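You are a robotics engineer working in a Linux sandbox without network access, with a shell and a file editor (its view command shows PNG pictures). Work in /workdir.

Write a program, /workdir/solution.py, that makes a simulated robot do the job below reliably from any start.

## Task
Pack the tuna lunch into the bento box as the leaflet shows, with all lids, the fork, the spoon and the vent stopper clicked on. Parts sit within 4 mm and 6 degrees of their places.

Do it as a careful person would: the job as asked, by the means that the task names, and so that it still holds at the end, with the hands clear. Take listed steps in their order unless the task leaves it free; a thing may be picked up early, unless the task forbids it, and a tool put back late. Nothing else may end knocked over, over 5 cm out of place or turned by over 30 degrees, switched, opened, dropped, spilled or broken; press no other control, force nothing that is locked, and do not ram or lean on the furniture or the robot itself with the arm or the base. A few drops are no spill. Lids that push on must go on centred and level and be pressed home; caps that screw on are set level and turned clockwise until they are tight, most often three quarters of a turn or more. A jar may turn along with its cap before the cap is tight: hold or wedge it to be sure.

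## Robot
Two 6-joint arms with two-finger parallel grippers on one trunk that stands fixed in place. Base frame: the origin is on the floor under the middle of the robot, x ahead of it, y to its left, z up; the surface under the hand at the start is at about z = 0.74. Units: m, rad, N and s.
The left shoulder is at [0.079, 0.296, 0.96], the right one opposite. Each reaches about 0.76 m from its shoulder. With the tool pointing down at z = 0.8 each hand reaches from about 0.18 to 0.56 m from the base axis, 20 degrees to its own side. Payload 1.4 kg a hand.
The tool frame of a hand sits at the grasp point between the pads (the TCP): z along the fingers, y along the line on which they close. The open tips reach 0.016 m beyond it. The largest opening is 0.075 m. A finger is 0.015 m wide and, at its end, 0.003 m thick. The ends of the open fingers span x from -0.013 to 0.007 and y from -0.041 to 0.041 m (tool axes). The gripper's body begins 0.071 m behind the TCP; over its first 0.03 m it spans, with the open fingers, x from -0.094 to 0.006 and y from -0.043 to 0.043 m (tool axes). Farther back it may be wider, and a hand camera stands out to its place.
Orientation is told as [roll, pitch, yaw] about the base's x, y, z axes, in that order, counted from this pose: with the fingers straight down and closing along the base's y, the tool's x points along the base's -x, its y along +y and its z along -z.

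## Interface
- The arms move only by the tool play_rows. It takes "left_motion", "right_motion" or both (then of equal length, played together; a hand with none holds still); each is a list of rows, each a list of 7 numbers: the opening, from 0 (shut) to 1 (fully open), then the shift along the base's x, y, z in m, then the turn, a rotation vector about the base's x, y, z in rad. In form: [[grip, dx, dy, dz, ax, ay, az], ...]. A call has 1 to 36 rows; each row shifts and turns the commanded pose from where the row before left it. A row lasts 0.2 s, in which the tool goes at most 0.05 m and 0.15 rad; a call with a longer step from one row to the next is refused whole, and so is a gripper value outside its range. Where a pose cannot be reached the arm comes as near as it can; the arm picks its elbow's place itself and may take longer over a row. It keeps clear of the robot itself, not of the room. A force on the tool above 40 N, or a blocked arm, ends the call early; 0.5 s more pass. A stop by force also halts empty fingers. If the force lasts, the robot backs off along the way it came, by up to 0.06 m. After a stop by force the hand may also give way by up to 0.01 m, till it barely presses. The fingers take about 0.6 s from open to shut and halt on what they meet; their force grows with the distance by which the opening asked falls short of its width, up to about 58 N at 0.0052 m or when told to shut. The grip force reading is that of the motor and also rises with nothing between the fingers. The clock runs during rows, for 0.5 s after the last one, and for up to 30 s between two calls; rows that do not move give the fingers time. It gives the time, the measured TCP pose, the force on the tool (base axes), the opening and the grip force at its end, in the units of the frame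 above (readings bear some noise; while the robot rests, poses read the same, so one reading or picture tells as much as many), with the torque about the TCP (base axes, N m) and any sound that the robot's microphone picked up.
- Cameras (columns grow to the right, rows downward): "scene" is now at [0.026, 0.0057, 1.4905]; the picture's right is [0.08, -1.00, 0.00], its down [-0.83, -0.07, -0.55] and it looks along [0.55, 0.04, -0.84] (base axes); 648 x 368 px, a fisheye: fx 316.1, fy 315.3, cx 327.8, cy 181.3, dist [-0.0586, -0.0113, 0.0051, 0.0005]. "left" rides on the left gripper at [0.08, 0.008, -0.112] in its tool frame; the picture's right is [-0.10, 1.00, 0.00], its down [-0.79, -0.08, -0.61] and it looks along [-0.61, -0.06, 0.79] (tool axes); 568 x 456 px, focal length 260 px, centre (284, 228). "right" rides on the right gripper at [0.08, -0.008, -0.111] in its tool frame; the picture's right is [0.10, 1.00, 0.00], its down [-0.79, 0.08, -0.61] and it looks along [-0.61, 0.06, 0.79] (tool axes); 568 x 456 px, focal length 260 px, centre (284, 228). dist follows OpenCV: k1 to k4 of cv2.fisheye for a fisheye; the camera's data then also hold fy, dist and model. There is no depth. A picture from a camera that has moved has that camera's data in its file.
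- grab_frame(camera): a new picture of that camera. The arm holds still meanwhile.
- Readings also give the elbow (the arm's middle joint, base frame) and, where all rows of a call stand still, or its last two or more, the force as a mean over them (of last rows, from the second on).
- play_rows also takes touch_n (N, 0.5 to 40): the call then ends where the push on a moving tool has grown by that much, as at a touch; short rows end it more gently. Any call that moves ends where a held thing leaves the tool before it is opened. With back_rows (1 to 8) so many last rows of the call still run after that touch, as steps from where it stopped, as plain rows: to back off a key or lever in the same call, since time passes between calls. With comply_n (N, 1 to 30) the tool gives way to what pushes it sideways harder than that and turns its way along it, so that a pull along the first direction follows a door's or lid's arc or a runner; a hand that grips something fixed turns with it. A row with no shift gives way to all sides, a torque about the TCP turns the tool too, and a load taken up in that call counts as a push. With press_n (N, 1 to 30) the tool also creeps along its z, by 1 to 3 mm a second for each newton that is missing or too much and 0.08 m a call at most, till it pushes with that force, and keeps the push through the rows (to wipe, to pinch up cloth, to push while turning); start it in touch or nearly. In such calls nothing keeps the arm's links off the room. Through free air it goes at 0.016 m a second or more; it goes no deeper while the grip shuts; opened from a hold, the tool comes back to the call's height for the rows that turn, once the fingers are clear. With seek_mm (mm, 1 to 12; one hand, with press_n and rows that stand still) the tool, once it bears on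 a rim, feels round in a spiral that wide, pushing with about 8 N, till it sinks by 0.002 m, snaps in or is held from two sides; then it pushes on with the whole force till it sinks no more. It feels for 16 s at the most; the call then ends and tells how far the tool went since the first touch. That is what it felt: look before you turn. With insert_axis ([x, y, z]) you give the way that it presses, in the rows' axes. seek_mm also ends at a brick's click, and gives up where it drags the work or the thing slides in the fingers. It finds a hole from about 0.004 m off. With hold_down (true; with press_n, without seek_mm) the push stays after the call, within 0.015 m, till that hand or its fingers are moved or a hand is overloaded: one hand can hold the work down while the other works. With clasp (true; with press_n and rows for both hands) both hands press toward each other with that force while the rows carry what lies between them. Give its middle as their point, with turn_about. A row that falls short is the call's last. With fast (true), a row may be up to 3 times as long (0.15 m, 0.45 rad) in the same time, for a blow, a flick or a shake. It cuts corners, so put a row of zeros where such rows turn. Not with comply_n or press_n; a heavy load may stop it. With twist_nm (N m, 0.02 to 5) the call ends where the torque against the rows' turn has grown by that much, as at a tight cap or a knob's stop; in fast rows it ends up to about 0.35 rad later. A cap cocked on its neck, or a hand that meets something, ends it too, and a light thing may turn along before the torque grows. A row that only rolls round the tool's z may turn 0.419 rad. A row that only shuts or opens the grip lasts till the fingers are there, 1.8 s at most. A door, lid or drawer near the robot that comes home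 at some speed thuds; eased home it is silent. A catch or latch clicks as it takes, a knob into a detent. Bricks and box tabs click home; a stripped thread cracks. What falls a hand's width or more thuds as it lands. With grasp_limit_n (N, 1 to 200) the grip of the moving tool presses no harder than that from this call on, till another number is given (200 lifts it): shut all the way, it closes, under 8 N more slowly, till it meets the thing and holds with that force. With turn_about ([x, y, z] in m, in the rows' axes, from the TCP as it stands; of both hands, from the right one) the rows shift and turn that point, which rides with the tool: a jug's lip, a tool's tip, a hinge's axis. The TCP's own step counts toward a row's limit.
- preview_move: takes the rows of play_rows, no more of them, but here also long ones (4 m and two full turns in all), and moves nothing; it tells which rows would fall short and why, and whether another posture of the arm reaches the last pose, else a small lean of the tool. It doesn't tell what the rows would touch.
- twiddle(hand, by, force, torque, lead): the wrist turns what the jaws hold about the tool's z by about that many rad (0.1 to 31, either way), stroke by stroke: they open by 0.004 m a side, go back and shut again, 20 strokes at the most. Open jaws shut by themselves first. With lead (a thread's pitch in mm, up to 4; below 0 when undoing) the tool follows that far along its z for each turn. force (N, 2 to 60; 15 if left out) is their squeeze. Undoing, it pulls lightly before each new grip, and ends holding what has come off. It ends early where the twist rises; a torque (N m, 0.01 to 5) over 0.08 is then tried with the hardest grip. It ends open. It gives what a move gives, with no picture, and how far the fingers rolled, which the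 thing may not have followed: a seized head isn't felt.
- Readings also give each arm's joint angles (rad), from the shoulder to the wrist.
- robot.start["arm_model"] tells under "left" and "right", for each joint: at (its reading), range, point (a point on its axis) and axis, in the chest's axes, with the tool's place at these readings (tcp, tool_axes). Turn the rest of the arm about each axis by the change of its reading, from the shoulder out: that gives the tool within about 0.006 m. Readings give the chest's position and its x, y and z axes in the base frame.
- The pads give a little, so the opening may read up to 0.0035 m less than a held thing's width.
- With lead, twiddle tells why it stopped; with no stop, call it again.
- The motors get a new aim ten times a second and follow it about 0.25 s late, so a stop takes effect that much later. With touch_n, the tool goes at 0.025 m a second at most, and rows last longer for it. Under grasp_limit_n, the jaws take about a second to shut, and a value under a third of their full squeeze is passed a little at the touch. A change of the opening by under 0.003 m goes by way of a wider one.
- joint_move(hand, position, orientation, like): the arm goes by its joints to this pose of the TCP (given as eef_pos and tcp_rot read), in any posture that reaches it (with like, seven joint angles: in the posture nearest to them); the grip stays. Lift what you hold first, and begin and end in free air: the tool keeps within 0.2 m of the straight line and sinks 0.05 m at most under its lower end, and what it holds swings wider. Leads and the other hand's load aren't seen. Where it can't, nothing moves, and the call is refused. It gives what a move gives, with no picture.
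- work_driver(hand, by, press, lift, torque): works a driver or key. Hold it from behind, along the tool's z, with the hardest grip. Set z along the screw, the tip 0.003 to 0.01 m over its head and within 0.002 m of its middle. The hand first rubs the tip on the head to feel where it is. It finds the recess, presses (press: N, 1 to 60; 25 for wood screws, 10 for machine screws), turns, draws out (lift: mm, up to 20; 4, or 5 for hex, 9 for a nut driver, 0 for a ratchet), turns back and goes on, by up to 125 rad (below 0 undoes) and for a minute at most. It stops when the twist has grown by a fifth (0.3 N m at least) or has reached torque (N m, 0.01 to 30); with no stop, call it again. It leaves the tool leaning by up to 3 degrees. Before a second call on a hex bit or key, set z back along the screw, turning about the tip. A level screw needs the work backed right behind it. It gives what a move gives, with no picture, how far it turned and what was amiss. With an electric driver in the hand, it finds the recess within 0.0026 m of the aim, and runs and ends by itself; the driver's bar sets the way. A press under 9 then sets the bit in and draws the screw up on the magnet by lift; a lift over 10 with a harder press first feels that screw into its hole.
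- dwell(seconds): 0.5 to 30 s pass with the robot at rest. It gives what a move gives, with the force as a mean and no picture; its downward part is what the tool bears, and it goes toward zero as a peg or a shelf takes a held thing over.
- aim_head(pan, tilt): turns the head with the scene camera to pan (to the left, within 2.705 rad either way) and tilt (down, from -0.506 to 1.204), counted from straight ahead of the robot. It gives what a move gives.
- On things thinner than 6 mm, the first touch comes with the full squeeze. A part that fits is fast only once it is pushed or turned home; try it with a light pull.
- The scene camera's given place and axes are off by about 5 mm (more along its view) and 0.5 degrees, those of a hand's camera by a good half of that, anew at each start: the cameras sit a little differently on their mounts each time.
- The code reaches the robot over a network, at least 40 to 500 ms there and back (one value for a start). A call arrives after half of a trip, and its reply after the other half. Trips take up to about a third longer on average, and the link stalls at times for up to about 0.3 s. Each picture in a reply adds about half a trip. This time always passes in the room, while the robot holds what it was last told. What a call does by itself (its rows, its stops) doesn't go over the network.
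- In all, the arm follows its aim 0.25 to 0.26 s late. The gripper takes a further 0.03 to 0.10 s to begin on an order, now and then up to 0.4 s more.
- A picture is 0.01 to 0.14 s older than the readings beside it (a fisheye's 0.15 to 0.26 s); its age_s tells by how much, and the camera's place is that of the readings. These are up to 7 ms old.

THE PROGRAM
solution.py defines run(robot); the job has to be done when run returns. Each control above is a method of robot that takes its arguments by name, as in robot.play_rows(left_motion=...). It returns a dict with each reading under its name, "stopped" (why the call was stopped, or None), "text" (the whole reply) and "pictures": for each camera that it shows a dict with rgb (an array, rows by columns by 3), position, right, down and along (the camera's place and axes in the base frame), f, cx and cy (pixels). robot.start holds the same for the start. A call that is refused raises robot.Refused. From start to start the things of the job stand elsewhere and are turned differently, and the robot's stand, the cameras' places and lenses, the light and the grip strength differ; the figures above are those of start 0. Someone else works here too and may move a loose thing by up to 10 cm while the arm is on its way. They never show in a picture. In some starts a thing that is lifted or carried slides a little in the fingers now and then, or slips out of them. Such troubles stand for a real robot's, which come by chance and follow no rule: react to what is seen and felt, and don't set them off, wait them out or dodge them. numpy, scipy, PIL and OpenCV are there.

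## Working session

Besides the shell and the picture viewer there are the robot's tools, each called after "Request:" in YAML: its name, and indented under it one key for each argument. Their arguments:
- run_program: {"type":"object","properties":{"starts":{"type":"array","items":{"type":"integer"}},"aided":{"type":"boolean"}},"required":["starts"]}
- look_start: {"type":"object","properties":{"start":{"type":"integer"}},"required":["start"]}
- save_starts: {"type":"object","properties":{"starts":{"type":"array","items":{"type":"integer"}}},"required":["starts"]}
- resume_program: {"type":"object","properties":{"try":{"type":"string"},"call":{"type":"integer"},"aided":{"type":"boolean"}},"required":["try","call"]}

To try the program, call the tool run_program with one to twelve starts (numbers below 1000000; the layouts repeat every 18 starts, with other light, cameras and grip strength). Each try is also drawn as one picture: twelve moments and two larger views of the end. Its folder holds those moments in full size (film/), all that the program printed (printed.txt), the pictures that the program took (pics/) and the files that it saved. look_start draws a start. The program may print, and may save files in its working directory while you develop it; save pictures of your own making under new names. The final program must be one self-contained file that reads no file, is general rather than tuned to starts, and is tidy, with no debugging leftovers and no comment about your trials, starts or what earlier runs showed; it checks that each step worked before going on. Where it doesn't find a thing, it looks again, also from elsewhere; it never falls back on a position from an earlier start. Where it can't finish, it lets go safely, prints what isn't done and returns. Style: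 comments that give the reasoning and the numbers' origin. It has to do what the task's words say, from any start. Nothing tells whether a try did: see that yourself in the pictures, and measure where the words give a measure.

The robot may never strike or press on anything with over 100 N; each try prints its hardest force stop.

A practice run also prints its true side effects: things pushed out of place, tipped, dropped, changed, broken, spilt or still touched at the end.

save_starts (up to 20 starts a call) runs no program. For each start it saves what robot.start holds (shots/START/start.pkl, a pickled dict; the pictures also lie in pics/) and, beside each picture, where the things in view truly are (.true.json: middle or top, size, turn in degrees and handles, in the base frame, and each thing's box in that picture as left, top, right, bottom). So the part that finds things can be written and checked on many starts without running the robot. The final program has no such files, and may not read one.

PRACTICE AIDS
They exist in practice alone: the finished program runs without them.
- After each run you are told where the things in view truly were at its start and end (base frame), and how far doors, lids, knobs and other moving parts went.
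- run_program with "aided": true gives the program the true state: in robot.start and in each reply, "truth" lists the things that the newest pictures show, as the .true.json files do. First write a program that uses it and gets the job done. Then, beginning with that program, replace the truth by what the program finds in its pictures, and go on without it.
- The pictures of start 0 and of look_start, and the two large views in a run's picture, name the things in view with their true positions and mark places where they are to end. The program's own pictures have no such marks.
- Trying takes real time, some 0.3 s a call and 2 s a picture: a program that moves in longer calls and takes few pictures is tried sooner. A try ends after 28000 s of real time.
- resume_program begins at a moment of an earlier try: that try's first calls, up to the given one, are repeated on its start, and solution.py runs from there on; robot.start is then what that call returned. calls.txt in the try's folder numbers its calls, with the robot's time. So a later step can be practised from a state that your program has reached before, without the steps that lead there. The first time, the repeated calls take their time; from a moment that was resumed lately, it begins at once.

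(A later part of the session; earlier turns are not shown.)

```bash
cd /workdir; cat src/d1_vision.py src/d2_search.py
```

```text
# ---------------------------------------------------------------- seeing: fitting a shape's edges to a picture

# Hue (degrees), its half range, and the saturation from which a pixel begins and fully counts.
# Wood has a hue near 32 and a saturation up to 0.5, so the warm colours need more than that.
HUES = {TEAL: (185, 24, 0.12, 0.24), BLUE: (215, 16, 0.25, 0.45), PURPLE: (303, 34, 0.15, 0.3),
        RED: (0, 12, 0.3, 0.5), ORANGE: (28, 11, 0.55, 0.75), YELLOW: (46, 10, 0.5, 0.7),
        GREEN: (104, 24, 0.2, 0.4), LIME: (85, 22, 0.3, 0.5), RUST: (15, 12, 0.5, 0.72), WOOD: (32, 14, 0.2, 0.3)}


def ramp(value, low, high):
    return np.clip((value - low) / (high - low), 0, 1)


def colour_cast(picture):
    """A camera's tint, from what is grey: walls and robot, or the gripper's body in a hand camera."""
    rows = cv2.blur(picture["rgb"].astype(np.float32), (5, 5))[0 if picture.get("model") == "fisheye" else 310:]
    pixels = rows[(rows.min(2) > 15) & (rows.max(2) < 235)]
    tints, cast_ = pixels / pixels.mean(1, keepdims=True), np.ones(3, np.float32)
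    for width in (0.15, 0.08):
        near = np.abs(tints - cast_).max(1) < width
        cast_ = np.median(tints[near], axis=0) if near.sum() > 500 else cast_
    return cast_


class View:
    """One picture, with its lens and how well each pixel matches each colour."""

    def __init__(self, picture, tint=np.float32(1)):
        self.lens = {k: v for k, v in picture.items() if k != "rgb"}
        u, _, v = np.linalg.svd(np.array([picture[k] for k in ("right", "down", "along")], float).T)
        self.given = pose(u @ v, picture["position"])
        self.image = cv2.GaussianBlur(picture["rgb"].astype(np.float32) / tint, (0, 0), 0.6)
        self.fisheye = picture.get("model") == "fisheye"
        self.width = self.image.shape[1]
        # The gripper's body fills a hand camera's picture from row 300 down.
        self.height = self.image.shape[0] if self.fisheye else 300
        self.hsv = cv2.cvtColor(self.image / 255, cv2.COLOR_RGB2HSV)
        self.maps = {}

    def project(self, points):
        lens = self.lens
        xy = points[..., :2] / np.maximum(points[..., 2:], 1e-3)
        if self.fisheye:
            r = np.maximum(norm(xy), 1e-9)
            angle = np.arctan(r)
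            xy = xy * (angle * np.polyval([*lens["dist"][::-1], 1], angle ** 2) / r)[..., None]
        # The given centre counts from a pixel's corner, OpenCV from its middle.
        return xy * [lens["f"], lens.get("fy", lens["f"])] + [lens["cx"] - 0.5, lens["cy"] - 0.5]

    def rays(self, pixels):
        lens = self.lens
        xy = (np.asarray(pixels, float) + 0.5 - [lens["cx"], lens["cy"]]) / [lens["f"], lens.get("fy", lens["f"])]
        if self.fisheye:
            xy = cv2.fisheye.undistortPoints(xy[:, None], np.eye(3), np.array(lens["dist"], float))[:, 0]
        return unit(np.c_[xy, np.ones(len(xy))])

    def holds(self, pixels, margin=3):
        u, v = pixels[..., 0], pixels[..., 1]
        return (u > margin) & (u < self.width - 1 - margin) & (v > margin) & (v < self.height - 1 - margin)

    def likeness(self, colour):
        if colour not in self.maps:
            hue, saturation, value = cv2.split(self.hsv)
            if colour == WHITE:
                # In shade a white face takes on the colours around it, but less of the wood's own hue.
                match = ramp(saturation - 0.12 * ramp(hue, 38, 50), 0.36, 0.18) * ramp(value, 0.12, 0.3)
            elif colour == DARK:
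                match = ramp(saturation, 0.4, 0.2) * ramp(value, 0.55, 0.35)
            elif colour == BAMBOO:
                # The boards are 4 degrees of hue yellower than the table, also in shade.
                wood = self.likeness(WOOD)
                hue = cv2.medianBlur(hue, 5) - np.clip(np.percentile(np.r_[hue[wood > 0.9], 30], 20), 28, 30.5)
                match = wood * ramp(hue, 1.2, 3.2) * ramp(hue, 12, 8)
            else:
                middle, half, low, high = HUES[colour]
                match = ramp(np.abs((hue - middle + 180) % 360 - 180), half * 1.2, half * 0.7) * ramp(saturation, low, high)
            self.maps[colour] = match.astype(np.float32)
        return self.maps[colour]


def sample(image, pixels):
    pixels = pixels.astype(np.float32)
    return cv2.remap(image, pixels[..., 0], pixels[..., 1], cv2.INTER_LINEAR, borderMode=cv2.BORDER_REPLICATE)


def edge_points(shape, T, k=slice(None)):
    """A shape's edge points in the camera's frame, moved to where a rounded edge appears to lie."""
    edges = shape.edges[k]
    points, along, normal1, normal2 = (edges[:, i:i + 3] @ T[:3, :3].T for i in (0, 3, 6, 9))
    points += T[:3, 3]
    kind, to_eye = edges[:, 12], unit(-points)
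    facing1, facing2 = (normal1 * to_eye).sum(1), (normal2 * to_eye).sum(1)
    outline = ((facing1 > 0) != (facing2 > 0)) & (kind != HOLLOW)
    outward = unit(np.cross(along, to_eye))
    outward *= np.sign((outward * (normal1 + normal2)).sum(1))[:, None]
    corner = unit(normal1 + normal2)
    rounded = points + (edges[:, 13] * (kind == RIM))[:, None] * (
        np.where(outline[:, None], outward, corner) - normal1 - normal2)
    shown = (outline | ((facing1 > 0) & (facing2 > 0) & (kind != FLANK))) & (points[:, 2] > 0.03)
    shown &= np.abs((along * to_eye).sum(1)) < 0.97
    # The light comes from above, so at a top edge the top face is the brighter side.
    lit = ((kind == RIM) & (edges[:, 11] > 0.9) & (facing2 > 0.3)) * np.sign((normal1 * outward).sum(1))
    grazing = np.where(outline, np.maximum(facing1, facing2), np.minimum(facing1, facing2)) < 0.25
    grazing |= kind == BRIM
    return dict(point=rounded, start=points + 0.3 * MM * corner, along=along, outward=outward, outline=outline,
                shown=shown, lit=lit, grazing=grazing, weight=edges[:, 14], colour=shape.colours[k])


def visible_edges(view, shape, T, others):
    """The edge points that nothing hides, with their pixels and the colour expected beyond them."""
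    e = edge_points(shape, T)
    e["index"], e["pixel"] = np.arange(len(shape.edges)), view.project(e["point"])
    k = np.flatnonzero(e["shown"] & view.holds(e["pixel"]))
    things = [(shape, T), *others]
    k = k[np.isinf(cast(things, e["start"][k], unit(-e["start"][k]), norm(e["start"][k]))[0])]
    e = {name: values[k] for name, values in e.items()}
    beyond = cast(things, np.zeros((len(k), 3)), unit(e["point"] + 1.5 * MM * e["outward"]), np.full(len(k), 2.0))[1]
    e["contrast"] = e["outline"] & (beyond != e["colour"])
    e["tangent"] = unit(view.project(e["point"] + 1e-4 * e["along"]) - e["pixel"])
    normal = e["tangent"][:, ::-1] * [1, -1]
    e["normal"] = normal * np.sign(((view.project(e["point"] + 1e-4 * e["outward"]) - e["pixel"]) * normal).sum(1))[:, None]
    return {name: values[e["contrast"]] for name, values in e.items()} if shape.only_outline else e


def edge_candidates(view, e, reach):
    """For each edge point the four likeliest steps in the picture across it: offset (px) and quality."""
    offsets = np.arange(-reach - 3, reach + 4.0)
    pixels = e["pixel"][:, None] + e["normal"][:, None] * offsets[None, :, None]
    lines = [sample(view.image, pixels + e["tangent"][:, None] * side) for side in (-1.2, 0, 1.2)]
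    mean = sum(lines) / 3
    slope = np.pad((mean[:, 2:] - mean[:, :-2]) / 2, ((0, 0), (1, 1), (0, 0)))
    across = np.sqrt((slope ** 2).sum(2))
    lengthwise = (((lines[2] - lines[0])[:, 3:-3] / 2.4) ** 2).sum(2)
    here, before, after = across[:, 3:-3], across[:, 2:-4], across[:, 4:-2]
    position = offsets[3:-3] + np.clip(0.5 * (before - after) / np.minimum(before - 2 * here + after, -1e-6), -0.5, 0.5)
    relative = here / (np.sqrt((mean[:, 3:-3] ** 2).sum(2)) + 30)
    strongest = cv2.dilate(across, np.ones((1, 7), np.uint8))[:, 3:-3]
    # A good step is a peak, stands out of the grain, runs along the edge and is no halo of a stronger one.
    quality = ((here > before) & (here >= after)) * relative ** 2 / (relative ** 2 + 0.025 ** 2)
    quality *= here ** 2 / (here ** 2 + 4 * lengthwise + 1e-6) * np.clip(1.6 * here / (strongest + 1e-6), 0, 1) ** 2
    shading = np.where(slope[:, 3:-3].sum(2) * e["lit"][:, None] > 0, 0.06, 0.6)
    for colour in np.unique(e["colour"]):
        k = e["colour"] == colour
        match = sample(view.likeness(colour), pixels[k])
        inside, outside = np.maximum(match[:, 1:-5], match[:, :-6]), np.minimum(match[:, 5:-1], match[:, 6:])
        grazing = e["grazing"][k, None]  # a face seen that flat mirrors the table instead of showing its colour
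        least = np.where(grazing, 0.25, 0.05)
        quality[k] *= np.where(e["contrast"][k, None], least + (1 - least) * np.clip(inside - outside, 0, 1),
                               shading[k] * np.where(grazing, np.maximum(inside, outside), np.minimum(inside, outside)))
    quality *= view.holds(pixels[:, 3:-3], 2)
    best = np.argsort(-quality, 1)[:, :4]
    return np.take_along_axis(position, best, 1), np.take_along_axis(quality, best, 1)


def edge_jacobian(view, e, centre):
    """How far (px) each edge point moves across its edge for a shift, and a turn about `centre`."""
    rate = np.stack([((view.project(e["point"] + 1e-5 * axis) - e["pixel"]) * e["normal"]).sum(1) / 1e-5
                     for axis in np.eye(3)], 1)
    return np.c_[rate, np.cross(e["point"] - centre, rate)]


def consensus(J, position, quality, weight, prior, covariance, tries):
    """The motion that brings most edge points onto candidates, sought from several random beginnings."""
    rng = np.random.default_rng(0)
    root = np.linalg.cholesky(covariance)
    A, position, quality, weight = (np.float32(a) for a in (J @ root, position - (J @ prior)[:, None], quality, weight))
    n = A.shape[1]
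    outer = (A[:, :, None] * A[:, None]).reshape(len(A), -1)
    gain = 0.25  # neighbouring points share their errors, so four count as one

    def step(Z, width):
        miss = position - (Z @ A.T)[..., None]
        share = quality / (1 + (miss / width) ** 2) ** 2
        total = share.sum(2)
        w, residual = weight * total / (total + 0.15), (share * miss).sum(2) / (total + 1e-9)
        H = (w @ outer).reshape(-1, n, n) * (gain / width ** 2) + np.eye(n)
        change = np.linalg.solve(H, ((w * residual) @ A * (gain / width ** 2) - Z)[..., None])[..., 0]
        merit = gain * (weight * np.log1p(total / 0.15)).sum(1) - 0.5 * (Z * Z).sum(1)
        return np.float32(Z + change), merit, w, residual

    Z = np.float32(rng.normal(size=(tries, n)) * 0.8)
    Z[0] = 0
    for width in np.geomspace(max(0.8 * np.sqrt(np.median((A * A).sum(1))), 1.5), 1.2, 8 if tries > 1 else 3):
        Z = step(Z, width)[0]
    for _ in range(2 if tries > 1 else 0):
        # Thin walls give look-alike edges close together: try again along the weakly fixed directions.
        Z = Z[np.argsort(-step(Z, 1.2)[1])[:max(1, tries // 4)]]
        w = step(Z[:1], 1.2)[2][0]
        spread = np.linalg.cholesky(np.linalg.inv((w @ outer).reshape(n, n) / (9 * w.sum() + 1e-6) + np.eye(n)))
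        Z = np.float32(np.vstack([Z, Z[:1] + rng.normal(size=(tries - len(Z), n)) @ spread.T * 0.7]))
        for width in (3, 2, 1.5, 1.2, 1.2):
            Z[1:] = step(Z[1:], width)[0]
    Z = Z[[np.argmax(step(Z, 1.0)[1])]]
    for _ in range(3):
        Z, _, w, residual = step(Z, 0.9)
    return prior + root @ Z[0], w[0], residual[0]


class Fit:
    """A shape's pose in a camera's frame, fitted to the picture from a guess.

    `covariance` is that of the guess, for a shift and a turn about the shape's middle.
    """

    def __init__(self, view, shape, guess, covariance, others=(), tries=12):
        self.T, self.score, self.length, self.merit = guess, 0.0, 0.0, -99.0
        centre, x, reach = apply(guess, shape.middle), np.zeros(6), None
        while reach != 3:
            e = visible_edges(view, shape, self.T, others)
            if len(e["pixel"]) < 8:
                self.score = 0.0
                return
            J = edge_jacobian(view, e, centre + x[:3])
            if reach is None:
                spread = np.sqrt(np.percentile(((J @ covariance) * J).sum(1), 80))
                reach, prior, trust = int(np.clip(2.5 * spread, 5, 45)), x, covariance
            else:
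                reach = max(3, round(reach / 2.7))
                near = J.T @ J / len(J) / (reach / 2.5) ** 2
                trust = np.linalg.inv(np.linalg.inv(covariance) + near)
                prior = trust @ near @ x
            position, quality = edge_candidates(view, e, reach)
            x, w, self.residual = consensus(J, position + (J @ x)[:, None], quality, e["weight"], prior, trust,
                                            tries if reach > 4 else 1)
            self.T = twist(x, centre) @ guess
        self.edges, self.w, self.information = e, w, (J.T * w) @ J
        self.length = e["weight"].sum() * 3 * MM
        self.score = w.sum() / e["weight"].sum()
        self.surprise = np.sqrt(x @ np.linalg.solve(covariance, x))
        self.merit = w.sum() - 0.3 * e["weight"].sum()  # edge points found beyond chance; for comparing rival fits



# ---------------------------------------------------------------- seeing: searching a picture for a silhouette

def on_plane(view, camera, pixels, height):
    """Where the rays through these pixels meet a level plane."""
    rays = view.rays(pixels) @ camera[:3, :3].T
    return camera[:3, 3] + rays * ((height - camera[2, 3]) / np.minimum(rays[:, 2], -1e-3))[:, None]


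def stencils(view, shape, T, scale):
    """For each colour of a shape its silhouette and a ring around that, with the window's corner."""
    corner = np.floor(view.project(apply(T, shape.corners)).min(0) * scale) - 4
    size = np.ceil(view.project(apply(T, shape.corners)).max(0) * scale) + 5 - corner

    def painted(*bodies):
        canvas = np.zeros(np.int32(size[::-1]), np.uint8)
        for points in bodies:
            hull = cv2.convexHull(np.float32(view.project(apply(T, points)) * scale - corner))
            cv2.fillConvexPoly(canvas, np.int32(hull * 16), 255, cv2.LINE_AA, 4)
        return np.float32(canvas) / 255

    result = {}
    for colour in {s.colour for s in shape.solids} - {DARK}:
        solids = [s for s in shape.solids if s.colour == colour]
        inside = painted(*[s.corners for s in solids if s.radius > 0.2 * solids[0].radius]) ** 2
        ring = cv2.dilate(inside, cv2.getStructuringElement(cv2.MORPH_ELLIPSE, (7, 7))) - np.sqrt(inside)
        if solids[0].filling is not None and T[:3, 2] @ T[:3, 3] < 0:
            inside *= 1 - 0.9 * painted(solids[0].filling) ** 4
        result[colour] = inside / inside.sum(), np.maximum(ring, 0) / np.maximum(ring, 0).sum()
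    return result, corner


class Search:
    """Looks for things by their colour and silhouette in one picture."""

    PAD = 200

    def __init__(self, view, camera):
        self.view, self.camera, self.maps = view, camera, {}
        self.scale = 1.0 if view.fisheye else 0.5

    def _map(self, colour):
        if colour not in self.maps:
            match = self.view.likeness(colour)[:self.view.height]
            if self.scale != 1:
                match = cv2.GaussianBlur(match, (0, 0), 0.8)[::2, ::2]
            self.maps[colour] = np.pad(match, self.PAD)
        return self.maps[colour]

    def erase(self, shape, T):
        """Take a thing that is accounted for out of the picture, so that nothing else is matched to it."""
        for colour in {s.colour for s in shape.solids} | {WHITE, RUST}:  # blurred borders look white or rusty
            for solid in shape.solids:
                points = apply(inv(self.camera) @ T, solid.corners)
                if (points[:, 2] > 0.03).all() and (solid.colour == colour or shape is not SHAPES["box"]):
                    hull = cv2.convexHull(np.int32(np.round(self.view.project(points) * self.scale + self.PAD)))
                    cv2.fillConvexPoly(self._map(colour), hull, 0)
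                    cv2.polylines(self._map(colour), [hull], True, 0, 3)

    def match(self, shape, T, reach):
        """Slide a silhouette by up to `reach` pixels; gives the best score and the pose that goes with it."""
        seen = inv(self.camera) @ T
        pixels = self.view.project(apply(seen, shape.corners)) * self.scale
        limit = np.array([self.view.width, self.view.height]) * self.scale
        if (pixels < reach + 6 - self.PAD).any() or (pixels > limit + self.PAD - reach - 6).any():
            return 0.0, T
        masks, corner = stencils(self.view, shape, seen, self.scale)
        u, v = np.int32(corner) + self.PAD - reach
        total = 0
        for colour, (inside, ring) in masks.items():
            window = np.s_[v:v + len(ring) + 2 * reach, u:u + ring.shape[1] + 2 * reach]
            total += cv2.matchTemplate(self._map(colour)[window], inside - ring, cv2.TM_CCORR) / len(masks)
        _, score, _, at = cv2.minMaxLoc(total)
        middle = apply(T, shape.middle)
        pixel = self.view.project(apply(seen, shape.middle)) + (np.array(at) - reach) / self.scale
        return score, shifted(T, on_plane(self.view, self.camera, [pixel], middle[2])[0] - middle)

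    def find(self, name, ways, avoid=(), height=TABLE + 0.005, near=None):
        """The best (score, pose) for a part that lies in one of these ways, within the arms' reach."""
        shape, step = SHAPES[name], 40
        grid = np.stack(np.meshgrid(np.arange(step / 2, self.view.width * self.scale, step),
                                    np.arange(step / 2, self.view.height * self.scale, step)), -1).reshape(-1, 2)
        colour = min(s.colour for s in shape.solids)  # the most telling of its colours
        present = cv2.dilate(cv2.blur(self._map(colour), (3, 3)), np.ones((step + 6, step + 6), np.uint8))
        grid = grid[present[np.int32(grid[:, 1]) + self.PAD, np.int32(grid[:, 0]) + self.PAD] > 0.3]
        found = []
        for place in on_plane(self.view, self.camera, grid / self.scale, height) if len(grid) else []:
            for way in ways if within_reach(place, 0.07) and (near is None or norm(place - near[:3, 3]) < 0.2) else []:
                turns = 1 if abs(way[2, 2]) < 0.5 else 2 if name in ("box", "lid", "long divider") else turns_of(name)
                found += [self.match(shape, flat(*place, yaw * np.pi / 12) @ way, step // 2 + 1)
                          for yaw in range(24 // turns)]
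        best = []
        for score, T in sorted(found, key=lambda t: -t[0]):
            if score > 0.1 and len(best) < 4 and self._plausible(name, T, avoid):
                for width in np.array([6, 2]) * DEG:
                    score, T = max((self.match(shape, twist(np.r_[0, 0, 0, 0, 0, a], apply(T, shape.middle)) @ T, 4)
                                    for a in (0, -width, width)), key=lambda t: t[0])
                best.append((score, T))
        return max(best, key=lambda t: t[0], default=(0.0, None))

    def _plausible(self, name, T, avoid):
        """Within reach, not rejected before, and not a drawing: the leaflet has neither wood nor box near it."""
        pixel = self.view.project(apply(inv(self.camera), T[:3, 3])) * self.scale
        (u, v), half = np.int32(pixel) + self.PAD, int(8 + 500 * SHAPES[name].radius)
        wood = self._map(WOOD)[max(v - half, 0):v + half, max(u - half, 0):u + half].mean()
        return (within_reach(T[:3, 3]) and (wood > 0.15 or T[0, 3] < 0.55)
                and all(norm(T[:2, 3] - place[:2]) > 0.025 for place in avoid))


def within_reach(point, margin=0.0):
    return point[0] > 0.15 - margin and norm([point[0] - 0.079, abs(point[1]) - 0.296]) < 0.74 + margin


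class Ground:
    """A map of the table top: where a board (10 mm thick) lies on it, and where it was seen to be bare."""

    CELL, CORNER, SIZE = 0.003, np.array([0.1, -0.8]), (250, 560)

    def __init__(self):
        self.board, self.bare = np.zeros(self.SIZE, bool), np.zeros(self.SIZE, bool)
        cells = np.moveaxis(np.indices(self.SIZE), 0, -1)
        self.points = np.dstack([cells * self.CELL + self.CORNER, np.full(self.SIZE, TABLE + 0.007)])

    def update(self, view, camera):
        seen = apply(inv(camera), self.points)
        pixels = view.project(seen)
        wood = cv2.erode(view.likeness(WOOD), np.ones((3, 3), np.uint8))
        shown = view.holds(pixels) & (seen[..., 2] > 0.03) & (sample(wood, pixels) > 0.7)
        shown &= norm(seen) < (2.0 if view.fisheye else 0.28)
        self.board[shown] = sample(view.likeness(BAMBOO), pixels)[shown] > 0.5
        # The rack's stands are of the board's own wood; they show only by their sharp shading.
        light = np.log(cv2.GaussianBlur(view.hsv[..., 2], (0, 0), 0.8) + 0.02)
        rough = cv2.morphologyEx(light, cv2.MORPH_GRADIENT, np.ones((3, 3), np.uint8))
        self.bare[shown] = sample(rough, pixels)[shown] < 0.2

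    def at(self, layer, points):
        cells = np.clip(np.round((points[..., :2] - self.CORNER) / self.CELL).astype(int), 0, np.array(self.SIZE) - 1)
        return layer[cells[..., 0], cells[..., 1]]

    def height(self, points):
        return TABLE + 0.01 * self.at(self.board, points)

    def free_spots(self, things):
        """For each cell, the radius of the bare and level patch around it."""
        bare = np.uint8(self.bare)
        for shape, T in things:
            cells = (apply(T, shape.corners)[:, 1::-1] - self.CORNER[::-1]) / self.CELL
            cv2.fillConvexPoly(bare, cv2.convexHull(np.int32(np.round(cells))), 0)
        board = cv2.medianBlur(np.uint8(self.board), 7)
        bare[cv2.morphologyEx(board, cv2.MORPH_GRADIENT, np.ones((3, 3), np.uint8)) > 0] = 0
        return cv2.distanceTransform(bare, cv2.DIST_L2, 5) * self.CELL
```

```bash
cd /workdir; cat src/e_belief.py src/i_eyes.py
```

```text
# ---------------------------------------------------------------- one Kalman filter for arms, cameras and parts

HANDS = ("left", "right")


def spread(shift, angle):
    return np.diag(np.r_[np.broadcast_to(shift, 3), np.broadcast_to(angle, 3)] ** 2)


class Belief:
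    """Where everything truly is, and how sure that is.

    The readings are off by up to 6 degrees and 15 mm, almost wholly through errors that stay the
    same within a start: joint offsets, the arm's foot, the camera's mount, sag, and play in two
    joints. These are estimated along with the parts, so every picture of a part also calibrates
    the arm that took it. A part's pose is kept relative to what carries it.
    """

    def __init__(self, start):
        self.x, self.P = np.zeros(0), np.zeros((0, 0))
        self.slots, self.parent, self.nominal, self.shape = {}, {}, {}, {}
        self.kinematics = {hand: Kinematics(start, hand) for hand in HANDS}
        self.q, self.way, self.mount, self.q_seen = {}, {}, {}, {}
        self.head = np.eye(4)
        for hand in HANDS:
            reading = tool_reading(start, hand)
            self.q[hand] = self.q_seen[hand] = self.kinematics[hand].angles(reading)[0]
            self.way[hand] = np.zeros(6)
            self.mount[hand] = inv(reading) @ View(start["pictures"][hand]).given
            self._add((hand, "joints"), np.diag(np.array([0.5, 1, 1, 3, 2, 3]) * DEG) ** 2)
            self._add((hand, "foot"), spread(3 * MM, 0.5 * DEG))
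            self._add((hand, "mount"), spread(2.5 * MM, 0.25 * DEG))
            self._add((hand, "sag"), np.diag([0.02, 0.02, 0.05]) ** 2)
            self._add((hand, "rest"), self.REST)
        self._add("scene", spread([0.005, 0.005, 0.008], 0.5 * DEG))

    REST = spread(0.6 * MM, 0.15 * DEG)  # what the error model leaves over; it changes with posture
    PLAY = np.array([0.11, 0.01, 0, 0.01, 0.035, 0.01]) * DEG  # how far each link trails its motor
    SAG = np.array([-0.025, -0.01, -0.05])  # rad per m of lever, at shoulder, elbow and wrist

    def _add(self, key, covariance):
        if key not in self.slots:
            self.slots[key] = slice(len(self.x), len(self.x) + len(covariance))
            self.x, self.P = np.pad(self.x, (0, len(covariance))), np.pad(self.P, (0, len(covariance)))
        k = self.slots[key]
        self.x[k], self.P[k], self.P[:, k] = 0, 0, 0
        self.P[k, k] = covariance

    def _get(self, key):
        return self.x[self.slots[key]]

    def note_reading(self, hand, reading):
        q = self.kinematics[hand].angles(reading)[0]
        change = q - self.q[hand]
        change[np.abs(change) < 0.08 * DEG] = 0
        self.way[hand] = np.clip(self.way[hand] + change / (0.12 * DEG), -1, 1)
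        self.q[hand] = q

    def note_posture(self, hand):
        """Let the unmodelled error drift by how far the arm has gone since its last picture."""
        kept = np.exp(-norm((self.q[hand] - self.q_seen[hand]) * [1, 1, 1, 0.7, 0.7, 0.5]) / 0.8 - 0.03)
        k = self.slots[hand, "rest"]
        self.x[k] *= kept
        self.P[k] *= kept
        self.P[:, k] *= kept
        self.P[k, k] += (1 - kept ** 2) * self.REST
        self.q_seen[hand] = self.q[hand]

    def tool(self, hand, q=None):
        """The true tool pose at the present (or other) joint readings."""
        arm = self.kinematics[hand]
        q = self.q[hand] if q is None else q
        T, axes, points = arm.chain(q)
        levers = np.cross(axes[1:4], apply(T, [-0.03, 0, -0.13]) - points[1:4])[:, 2]
        true = q + self._get((hand, "joints")) - self.PLAY * self.way[hand]
        true[1:4] += levers * (self.SAG + self._get((hand, "sag")))
        return moved(twist(self._get((hand, "foot")), arm.foot) @ arm.chain(true)[0], self._get((hand, "rest")))

    def reading_for(self, hand, T):
        """The pose that the readings have to show for the tool to be truly at T."""
        reading = T
        for _ in range(4):
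            reading = moved(reading, difference(T, self.tool(hand, self.kinematics[hand].angles(reading)[0])))
        return reading

    def reach(self, hand, tools):
        """Joint readings for many true tool poses, and their room to the limits; good to about a degree."""
        arm = self.kinematics[hand]
        return arm.angles(inv(twist(self._get((hand, "foot")), arm.foot)) @ tools, self._get((hand, "joints")))

    def pose(self, name):
        """Pose of a part, of a hand, or of a camera such as ("left", "camera")."""
        if name is None:
            return np.eye(4)
        if name in HANDS:
            return self.tool(name)
        if name == ("scene", "camera"):
            return self.head @ twist(self._get("scene"))
        if isinstance(name, tuple):
            return self.tool(name[0]) @ self.mount[name[0]] @ twist(self._get((name[0], "mount")))
        return self.pose(self.parent[name]) @ self.nominal[name] @ twist(self._get(name), self.shape[name].middle)

    def _keys(self, name):
        if name is None:
            return []
        if name in HANDS:
            return [(name, part) for part in ("joints", "foot", "sag", "rest")]
        if isinstance(name, tuple):
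            return ["scene"] if name[0] == "scene" else self._keys(name[0]) + [(name[0], "mount")]
        return self._keys(self.parent[name]) + [name]

    def relative(self, frame, name):
        """Pose of a part in a frame, and its Jacobian (shift of the part's middle, turn) by the state."""
        middle = flat(*self.shape[name].middle) if name in self.shape else np.eye(4)
        T = inv(self.pose(frame)) @ self.pose(name)
        J = np.zeros((6, len(self.x)))
        for key in set(self._keys(frame)) ^ set(self._keys(name)):  # what both share cancels out
            for i in range(self.slots[key].start, self.slots[key].stop):
                self.x[i] += 1e-6
                other = inv(self.pose(frame)) @ self.pose(name)
                self.x[i] -= 1e-6
                change = (other[:3, :3] - T[:3, :3]) @ T[:3, :3].T
                J[:, i] = np.r_[((other - T) @ middle)[:3, 3], change[2, 1], change[0, 2], change[1, 0]] / 1e-6
        return T, J

    def covariance(self, frame, name):
        T, J = self.relative(frame, name)
        return T, J @ self.P @ J.T + spread(1e-5, 1e-4)

    def observe(self, frame, name, measured, information):
        """Take in a measured pose of a part in a frame. Large corrections are linearised twice."""
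        middle = flat(*self.shape[name].middle) if name in self.shape else np.eye(4)
        before = self.x.copy()
        for _ in range(3):
            T, J = self.relative(frame, name)
            miss = difference(measured @ middle, T @ middle) + J @ (self.x - before)
            gain = self.P @ J.T @ np.linalg.solve(np.eye(6) + information @ J @ self.P @ J.T, information)
            step, self.x = before + gain @ miss - self.x, before + gain @ miss
            if np.abs(step).max() < 0.02:
                break
        self.P -= gain @ J @ self.P
        self.P = (self.P + self.P.T) / 2

    def put(self, name, shape, T, covariance, parent=None):
        """Start a part afresh at T in its parent's frame. The covariance is in the part's own axes."""
        self.shape[name], self.parent[name], self.nominal[name] = shape, parent, T
        self._add(name, covariance)

    def attach(self, name, parent):
        """From now on the part goes with another parent; what is known about it stays."""
        T, J = self.relative(parent, name)
        A = np.eye(len(self.x))
        A[self.slots[name]] = np.kron(np.eye(2), T[:3, :3].T) @ J
        self.P = A @ self.P @ A.T
        self.x[self.slots[name]] = 0
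        self.parent[name], self.nominal[name] = parent, T

    def forget(self, name):
        self.parent.pop(name, None)

    def loosen(self, name, covariance):
        self.P[self.slots[name], self.slots[name]] += covariance



# ---------------------------------------------------------------- keeping track of the parts

# Parts that look alike from afar, and those whose two ends differ only in details.
LOOKALIKES = {a: b for pair in [("spoon", "fork"), *[(p, p + " lid") for p in POTS]] for a, b in (pair, pair[::-1])}
TWO_ENDED = ("box", "lid", "long divider", "spoon", "fork")
# The edges of a spoon fit a fork's thin tines fairly well, and those of a pot fit a lid, but not the reverse.
HEAD_START = {"fork": 6, **{p + " lid": 4 for p in POTS}}
# The plainest things are sought first and then blanked out, so that the harder ones can't be mistaken for them.
SEARCH_ORDER = ["box", "lid", "ice pack", "tub lid", "crackers", *[p + " lid" for p in POTS], *POTS,
                "spoon", "fork", "long divider", "tub", "short divider", "stopper"]


def leeway(name, shift, tilt, yaw):
    """A covariance in the part's own axes. A round part's turn about its axis can't be seen, so it is held."""
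    return spread(shift, [tilt, tilt, 1e-3 if turns_of(name) == ROUND else yaw])


def alike(name, A, B, angle):
    """Whether two poses of a part are turned the same way, as far as its symmetry lets that be told."""
    turns, R = turns_of(name), A[:3, :3].T @ B[:3, :3]
    return tilt_of(R) < angle and (turns == ROUND or abs(wrap(yaw_of(R) * turns)) < angle * turns)


class Eyes:
    """Finds parts from afar by their silhouettes, and measures them closely by their edges."""

    GOOD = 0.3  # share of a shape's edges that a right fit finds: 0.4 to 0.75; wrong ones stay near 0.2

    def __init__(self, robot, belief, arms):
        self.robot, self.belief, self.arms, self.ground = robot, belief, arms, Ground()
        self.tints = {camera: colour_cast(picture) for camera, picture in robot.start["pictures"].items()}
        self.sure, self.wrong, self.views = set(), collections.defaultdict(list), {}
        for hand in HANDS:
            # The fingers in the first picture show how the camera sits on its mount.
            belief.shape[hand] = finger_shape(round(arms[hand].gap / MM, 1))
            self.views[hand] = View(robot.start["pictures"][hand], self.tints[hand])
            fit = Fit(self.views[hand], belief.shape[hand], *belief.covariance((hand, "camera"), hand))
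            if fit.score > self.GOOD:
                belief.observe((hand, "camera"), hand, fit.T, fit.information * 0.1)

    def picture(self, camera):
        view = View(self.robot.grab_frame(camera=camera)["pictures"][camera], self.tints[camera])
        if camera == "scene":
            self.belief.head = view.given
        else:
            self.belief.note_reading(camera, view.given @ inv(self.belief.mount[camera]))
            self.belief.note_posture(camera)
        return view

    def search(self, camera):
        """Take a picture and seek all parts whose place isn't known."""
        view, belief = self.picture(camera), self.belief
        search = Search(view, belief.pose((camera, "camera")))
        self.ground.update(view, search.camera)
        for name in belief.parent:
            search.erase(SHAPES[name], belief.pose(name))
        for name in SEARCH_ORDER:
            if name not in belief.parent:
                score, T = search.find(name, stances(name)[:1], self.wrong[name], TABLE + (0.014 if name in CUTLERY else 0.005))
                trace("search", camera, name, score, T)
                if score > 0.25:
                    search.erase(SHAPES[name], T)
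                    self._start(name, T)

    def search_box(self):
        """Find the box anew in the head camera's picture, near where it was; by its lid, once that is on."""
        view, belief = self.picture("scene"), self.belief
        name = "lid" if belief.parent.get("lid") == "box" else "box"
        before = belief.pose(name)
        score, T = Search(view, belief.pose(("scene", "camera"))).find(name, [np.eye(4)], height=before[2, 3], near=before)
        trace("search_box", score, T, before)
        if score > 0.1:
            T = T @ flat(yaw=np.pi * (abs(wrap(yaw_of(T) - yaw_of(before))) > np.pi / 2))
            self._start("box", T @ inv(before) @ belief.pose("box"))

    def _start(self, name, T):
        if name == "box":  # it stands flat on the table, which is what levels the whole estimate
            self.belief.put(name, SHAPES[name], flat(*T[:2, 3], TABLE, yaw_of(T)), leeway(name, [0.008, 0.008, 5e-4], 0.002, 0.04))
        elif name in DIVIDERS:
            self.belief.put(name, SHAPES[name], T, spread([0.01, 0.01, 0.005], [0.05, 0.02, 0.05]))
        else:  # it may lie on a board's edge, leaning by 20 degrees or so
            tilt = 0.04 if name in ("lid", *CUTLERY) else 0.17
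            self.belief.put(name, SHAPES[name], T, leeway(name, [0.01, 0.01, 0.007], tilt, 0.1))

    def lose(self, name, wrong=False):
        if wrong:
            self.wrong[name].append(self.belief.pose(name)[:3, 3])
        self.belief.forget(name)
        self.sure.discard(name)

    def look(self, hand, *wanted, margin=8):
        """Take a picture with a hand's camera and measure what it shows. True if all wanted parts are seen.

        `margin` is the lead over its rivals that a part's first fit needs in order to be believed.
        """
        view, belief, seen = self.picture(hand), self.belief, set()
        camera = inv(belief.pose((hand, "camera")))
        spare = []
        for name in set(belief.parent) - {"box", *wanted}:
            points = apply(camera @ belief.pose(name), SHAPES[name].corners)
            if name not in self.sure and view.holds(view.project(points)).all() and norm(points.mean(0)) < 0.3:
                spare.append((norm(points.mean(0)), name))
        names = ["box"] * ("box" not in wanted and "box" in self.sure and "lid" not in wanted)
        for name in [*names, *wanted, *[name for _, name in sorted(spare)[:2]]]:
            if name in self.sure:
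                seen |= {name} if self._track(view, hand, name, name in wanted) else set()
            elif name in belief.parent and self._identify(view, hand, name, margin if name in wanted else 15):
                seen.add(name)
        self.ground.update(view, belief.pose((hand, "camera")))
        trace_look(self, view, hand, wanted, seen)
        return seen >= set(wanted)

    def _hiders(self, hand, *without):
        """The fingers and all other parts, in the frame of a hand's camera."""
        belief = self.belief
        camera = inv(belief.pose((hand, "camera")))
        return [(SHAPES[n], camera @ belief.pose(n)) for n in belief.parent if n not in without] + [
            (finger_shape(round(self.arms[hand].gap / MM)), camera @ belief.pose(hand))]

    def shown(self, hand, tool, name):
        """The length of a part's edges that the hand's camera would see from a pose."""
        belief, held = self.belief, self.arms[hand].held
        to_camera = inv(belief.pose((hand, "camera"))) @ belief.pose(hand)
        hiders = [(SHAPES[n], to_camera @ inv(belief.pose(hand) if n == held else tool) @ belief.pose(n))
                  for n in belief.parent if n != name] + self._hiders(hand)[-1:]
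        edges = visible_edges(self.views[hand], SHAPES[name], to_camera @ inv(tool) @ belief.pose(name), hiders)
        return edges["weight"].sum() * 3 * MM

    def _take(self, hand, name, fit):
        # Neighbouring edge points share their errors, and the model itself is good to 0.3 mm only.
        error = np.linalg.inv(fit.information * 0.15 + np.eye(6) * 1e-3) + spread(0.3 * MM, 0.002)
        if turns_of(name) == ROUND:
            error[3:, 3:] += np.outer(fit.T[:3, 2], fit.T[:3, 2]) * 10
        self.belief.observe((hand, "camera"), name, fit.T, np.linalg.inv(error))

    def _track(self, view, hand, name, wanted):
        """Measure a part that is known already. If it has shifted, blame the part and not the arm."""
        belief, hiders = self.belief, self._hiders(hand, name)
        T, covariance = belief.covariance((hand, "camera"), name)
        fit = Fit(view, SHAPES[name], T, covariance + spread(0.5 * MM, 0.002), hiders)
        trace("track", name, fit.score, fit.length, getattr(fit, "surprise", 0))
        if fit.length < (0.01 if wanted else 0.15):
            return False
        if fit.score < self.GOOD + 0.08 or fit.surprise > 3.5:
            held = belief.parent[name] in HANDS
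            slack = (leeway(name, 0.005, 0.12, 0.06) if held else
                     leeway(name, [0.006, 0.006, 0], 0, 0.05) if name == "box" else leeway(name, 0.005, 0.05, 0.1))
            axes = np.kron(np.eye(2), T[:3, :3])
            other = Fit(view, SHAPES[name], T, covariance + axes @ slack @ axes.T, hiders)
            trace("again", name, other.score, other.length)
            if other.score > max(fit.score + 0.06 * (fit.surprise < 3.5) - 0.02, self.GOOD):
                belief.loosen(name, slack)
                fit = other
        if fit.score > self.GOOD:
            self._take(hand, name, fit)
        return fit.score > self.GOOD

    def _identify(self, view, hand, name, margin):
        """First close look at a part: which of two lookalikes is it, which way up and which way round?"""
        belief, twin = self.belief, LOOKALIKES.get(name)
        camera, guess = belief.pose((hand, "camera")), belief.pose(name)
        search, hiders = Search(view, camera), self._hiders(hand, name)
        covariance = belief.covariance((hand, "camera"), name)[1]
        place = apply(guess, SHAPES[name].middle * [0, 0, 1])
        level = max(apply(guess, SHAPES[name].corners)[:, 2].min(), TABLE)

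        def tried(kind, ways):
            guesses = [flat(*place[:2], level, yaw) @ way for way, yaw in ways]
            if SHAPES[kind].radius < 0.07:
                guesses = [T for _, T in sorted((search.match(SHAPES[kind], T, 22) for T in guesses), key=lambda t: -t[0])[:3]]
            return [(kind, T, Fit(view, SHAPES[kind], inv(camera) @ T, covariance, hiders)) for T in guesses]

        yaws = [yaw_of(guess) + k * np.pi for k in range(1 + (name in TWO_ENDED))]
        options = [o for kind in (name, twin) if kind and kind not in self.sure for o in tried(kind, [(stance(kind), y) for y in yaws])]
        for way in stances(name)[1:]:
            if name == "stopper" or max(o[2].score for o in options) < 0.45:
                options += tried(name, [(way, k * np.pi / 6) for k in range(12 if abs(way[2, 2]) < 0.5 else 1)])
        options.sort(key=lambda o: -o[2].merit - HEAD_START.get(o[0], 0))
        kind, T, fit = options[0]
        rivals = [o[2].merit + HEAD_START.get(o[0], 0) for o in options
                  if o[0] != kind or not alike(kind, o[2].T, fit.T, 0.5)]
        trace("identify", name, [(o[0][-4:], round(o[1][2, 2]), round(o[2].score, 2), round(o[2].merit)) for o in options])
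        if fit.score < self.GOOD + 0.08 or fit.merit + HEAD_START.get(kind, 0) < max(rivals, default=-99) + margin:
            return False
        if kind != name:
            if kind in belief.parent:
                self._start(name, belief.pose(kind))
            else:
                self.lose(name)
        self._start(kind, T)
        self._take(hand, kind, fit)
        self.sure.add(kind)
        self.rest_on_ground(kind)
        return kind == name

    def rest_on_ground(self, name):
        """A part that seems to stand about level on the table or a board does so exactly."""
        T = self.belief.pose(name)
        level = TABLE + 0.01 * (T[2, 3] > TABLE + 0.005)
        if name not in ("box", *CUTLERY, *DIVIDERS) and tilt_of(T) < 3.5 * DEG:
            known = abs(T[2, 3] - level) < 0.003 and abs(self.ground.height(T[:3, 3]) - level) < 0.005
            self.belief.observe(None, name, flat(*T[:2, 3], level, yaw_of(T)), np.diag([0, 0, known / 1e-3, 100, 100, 0]) ** 2)
```

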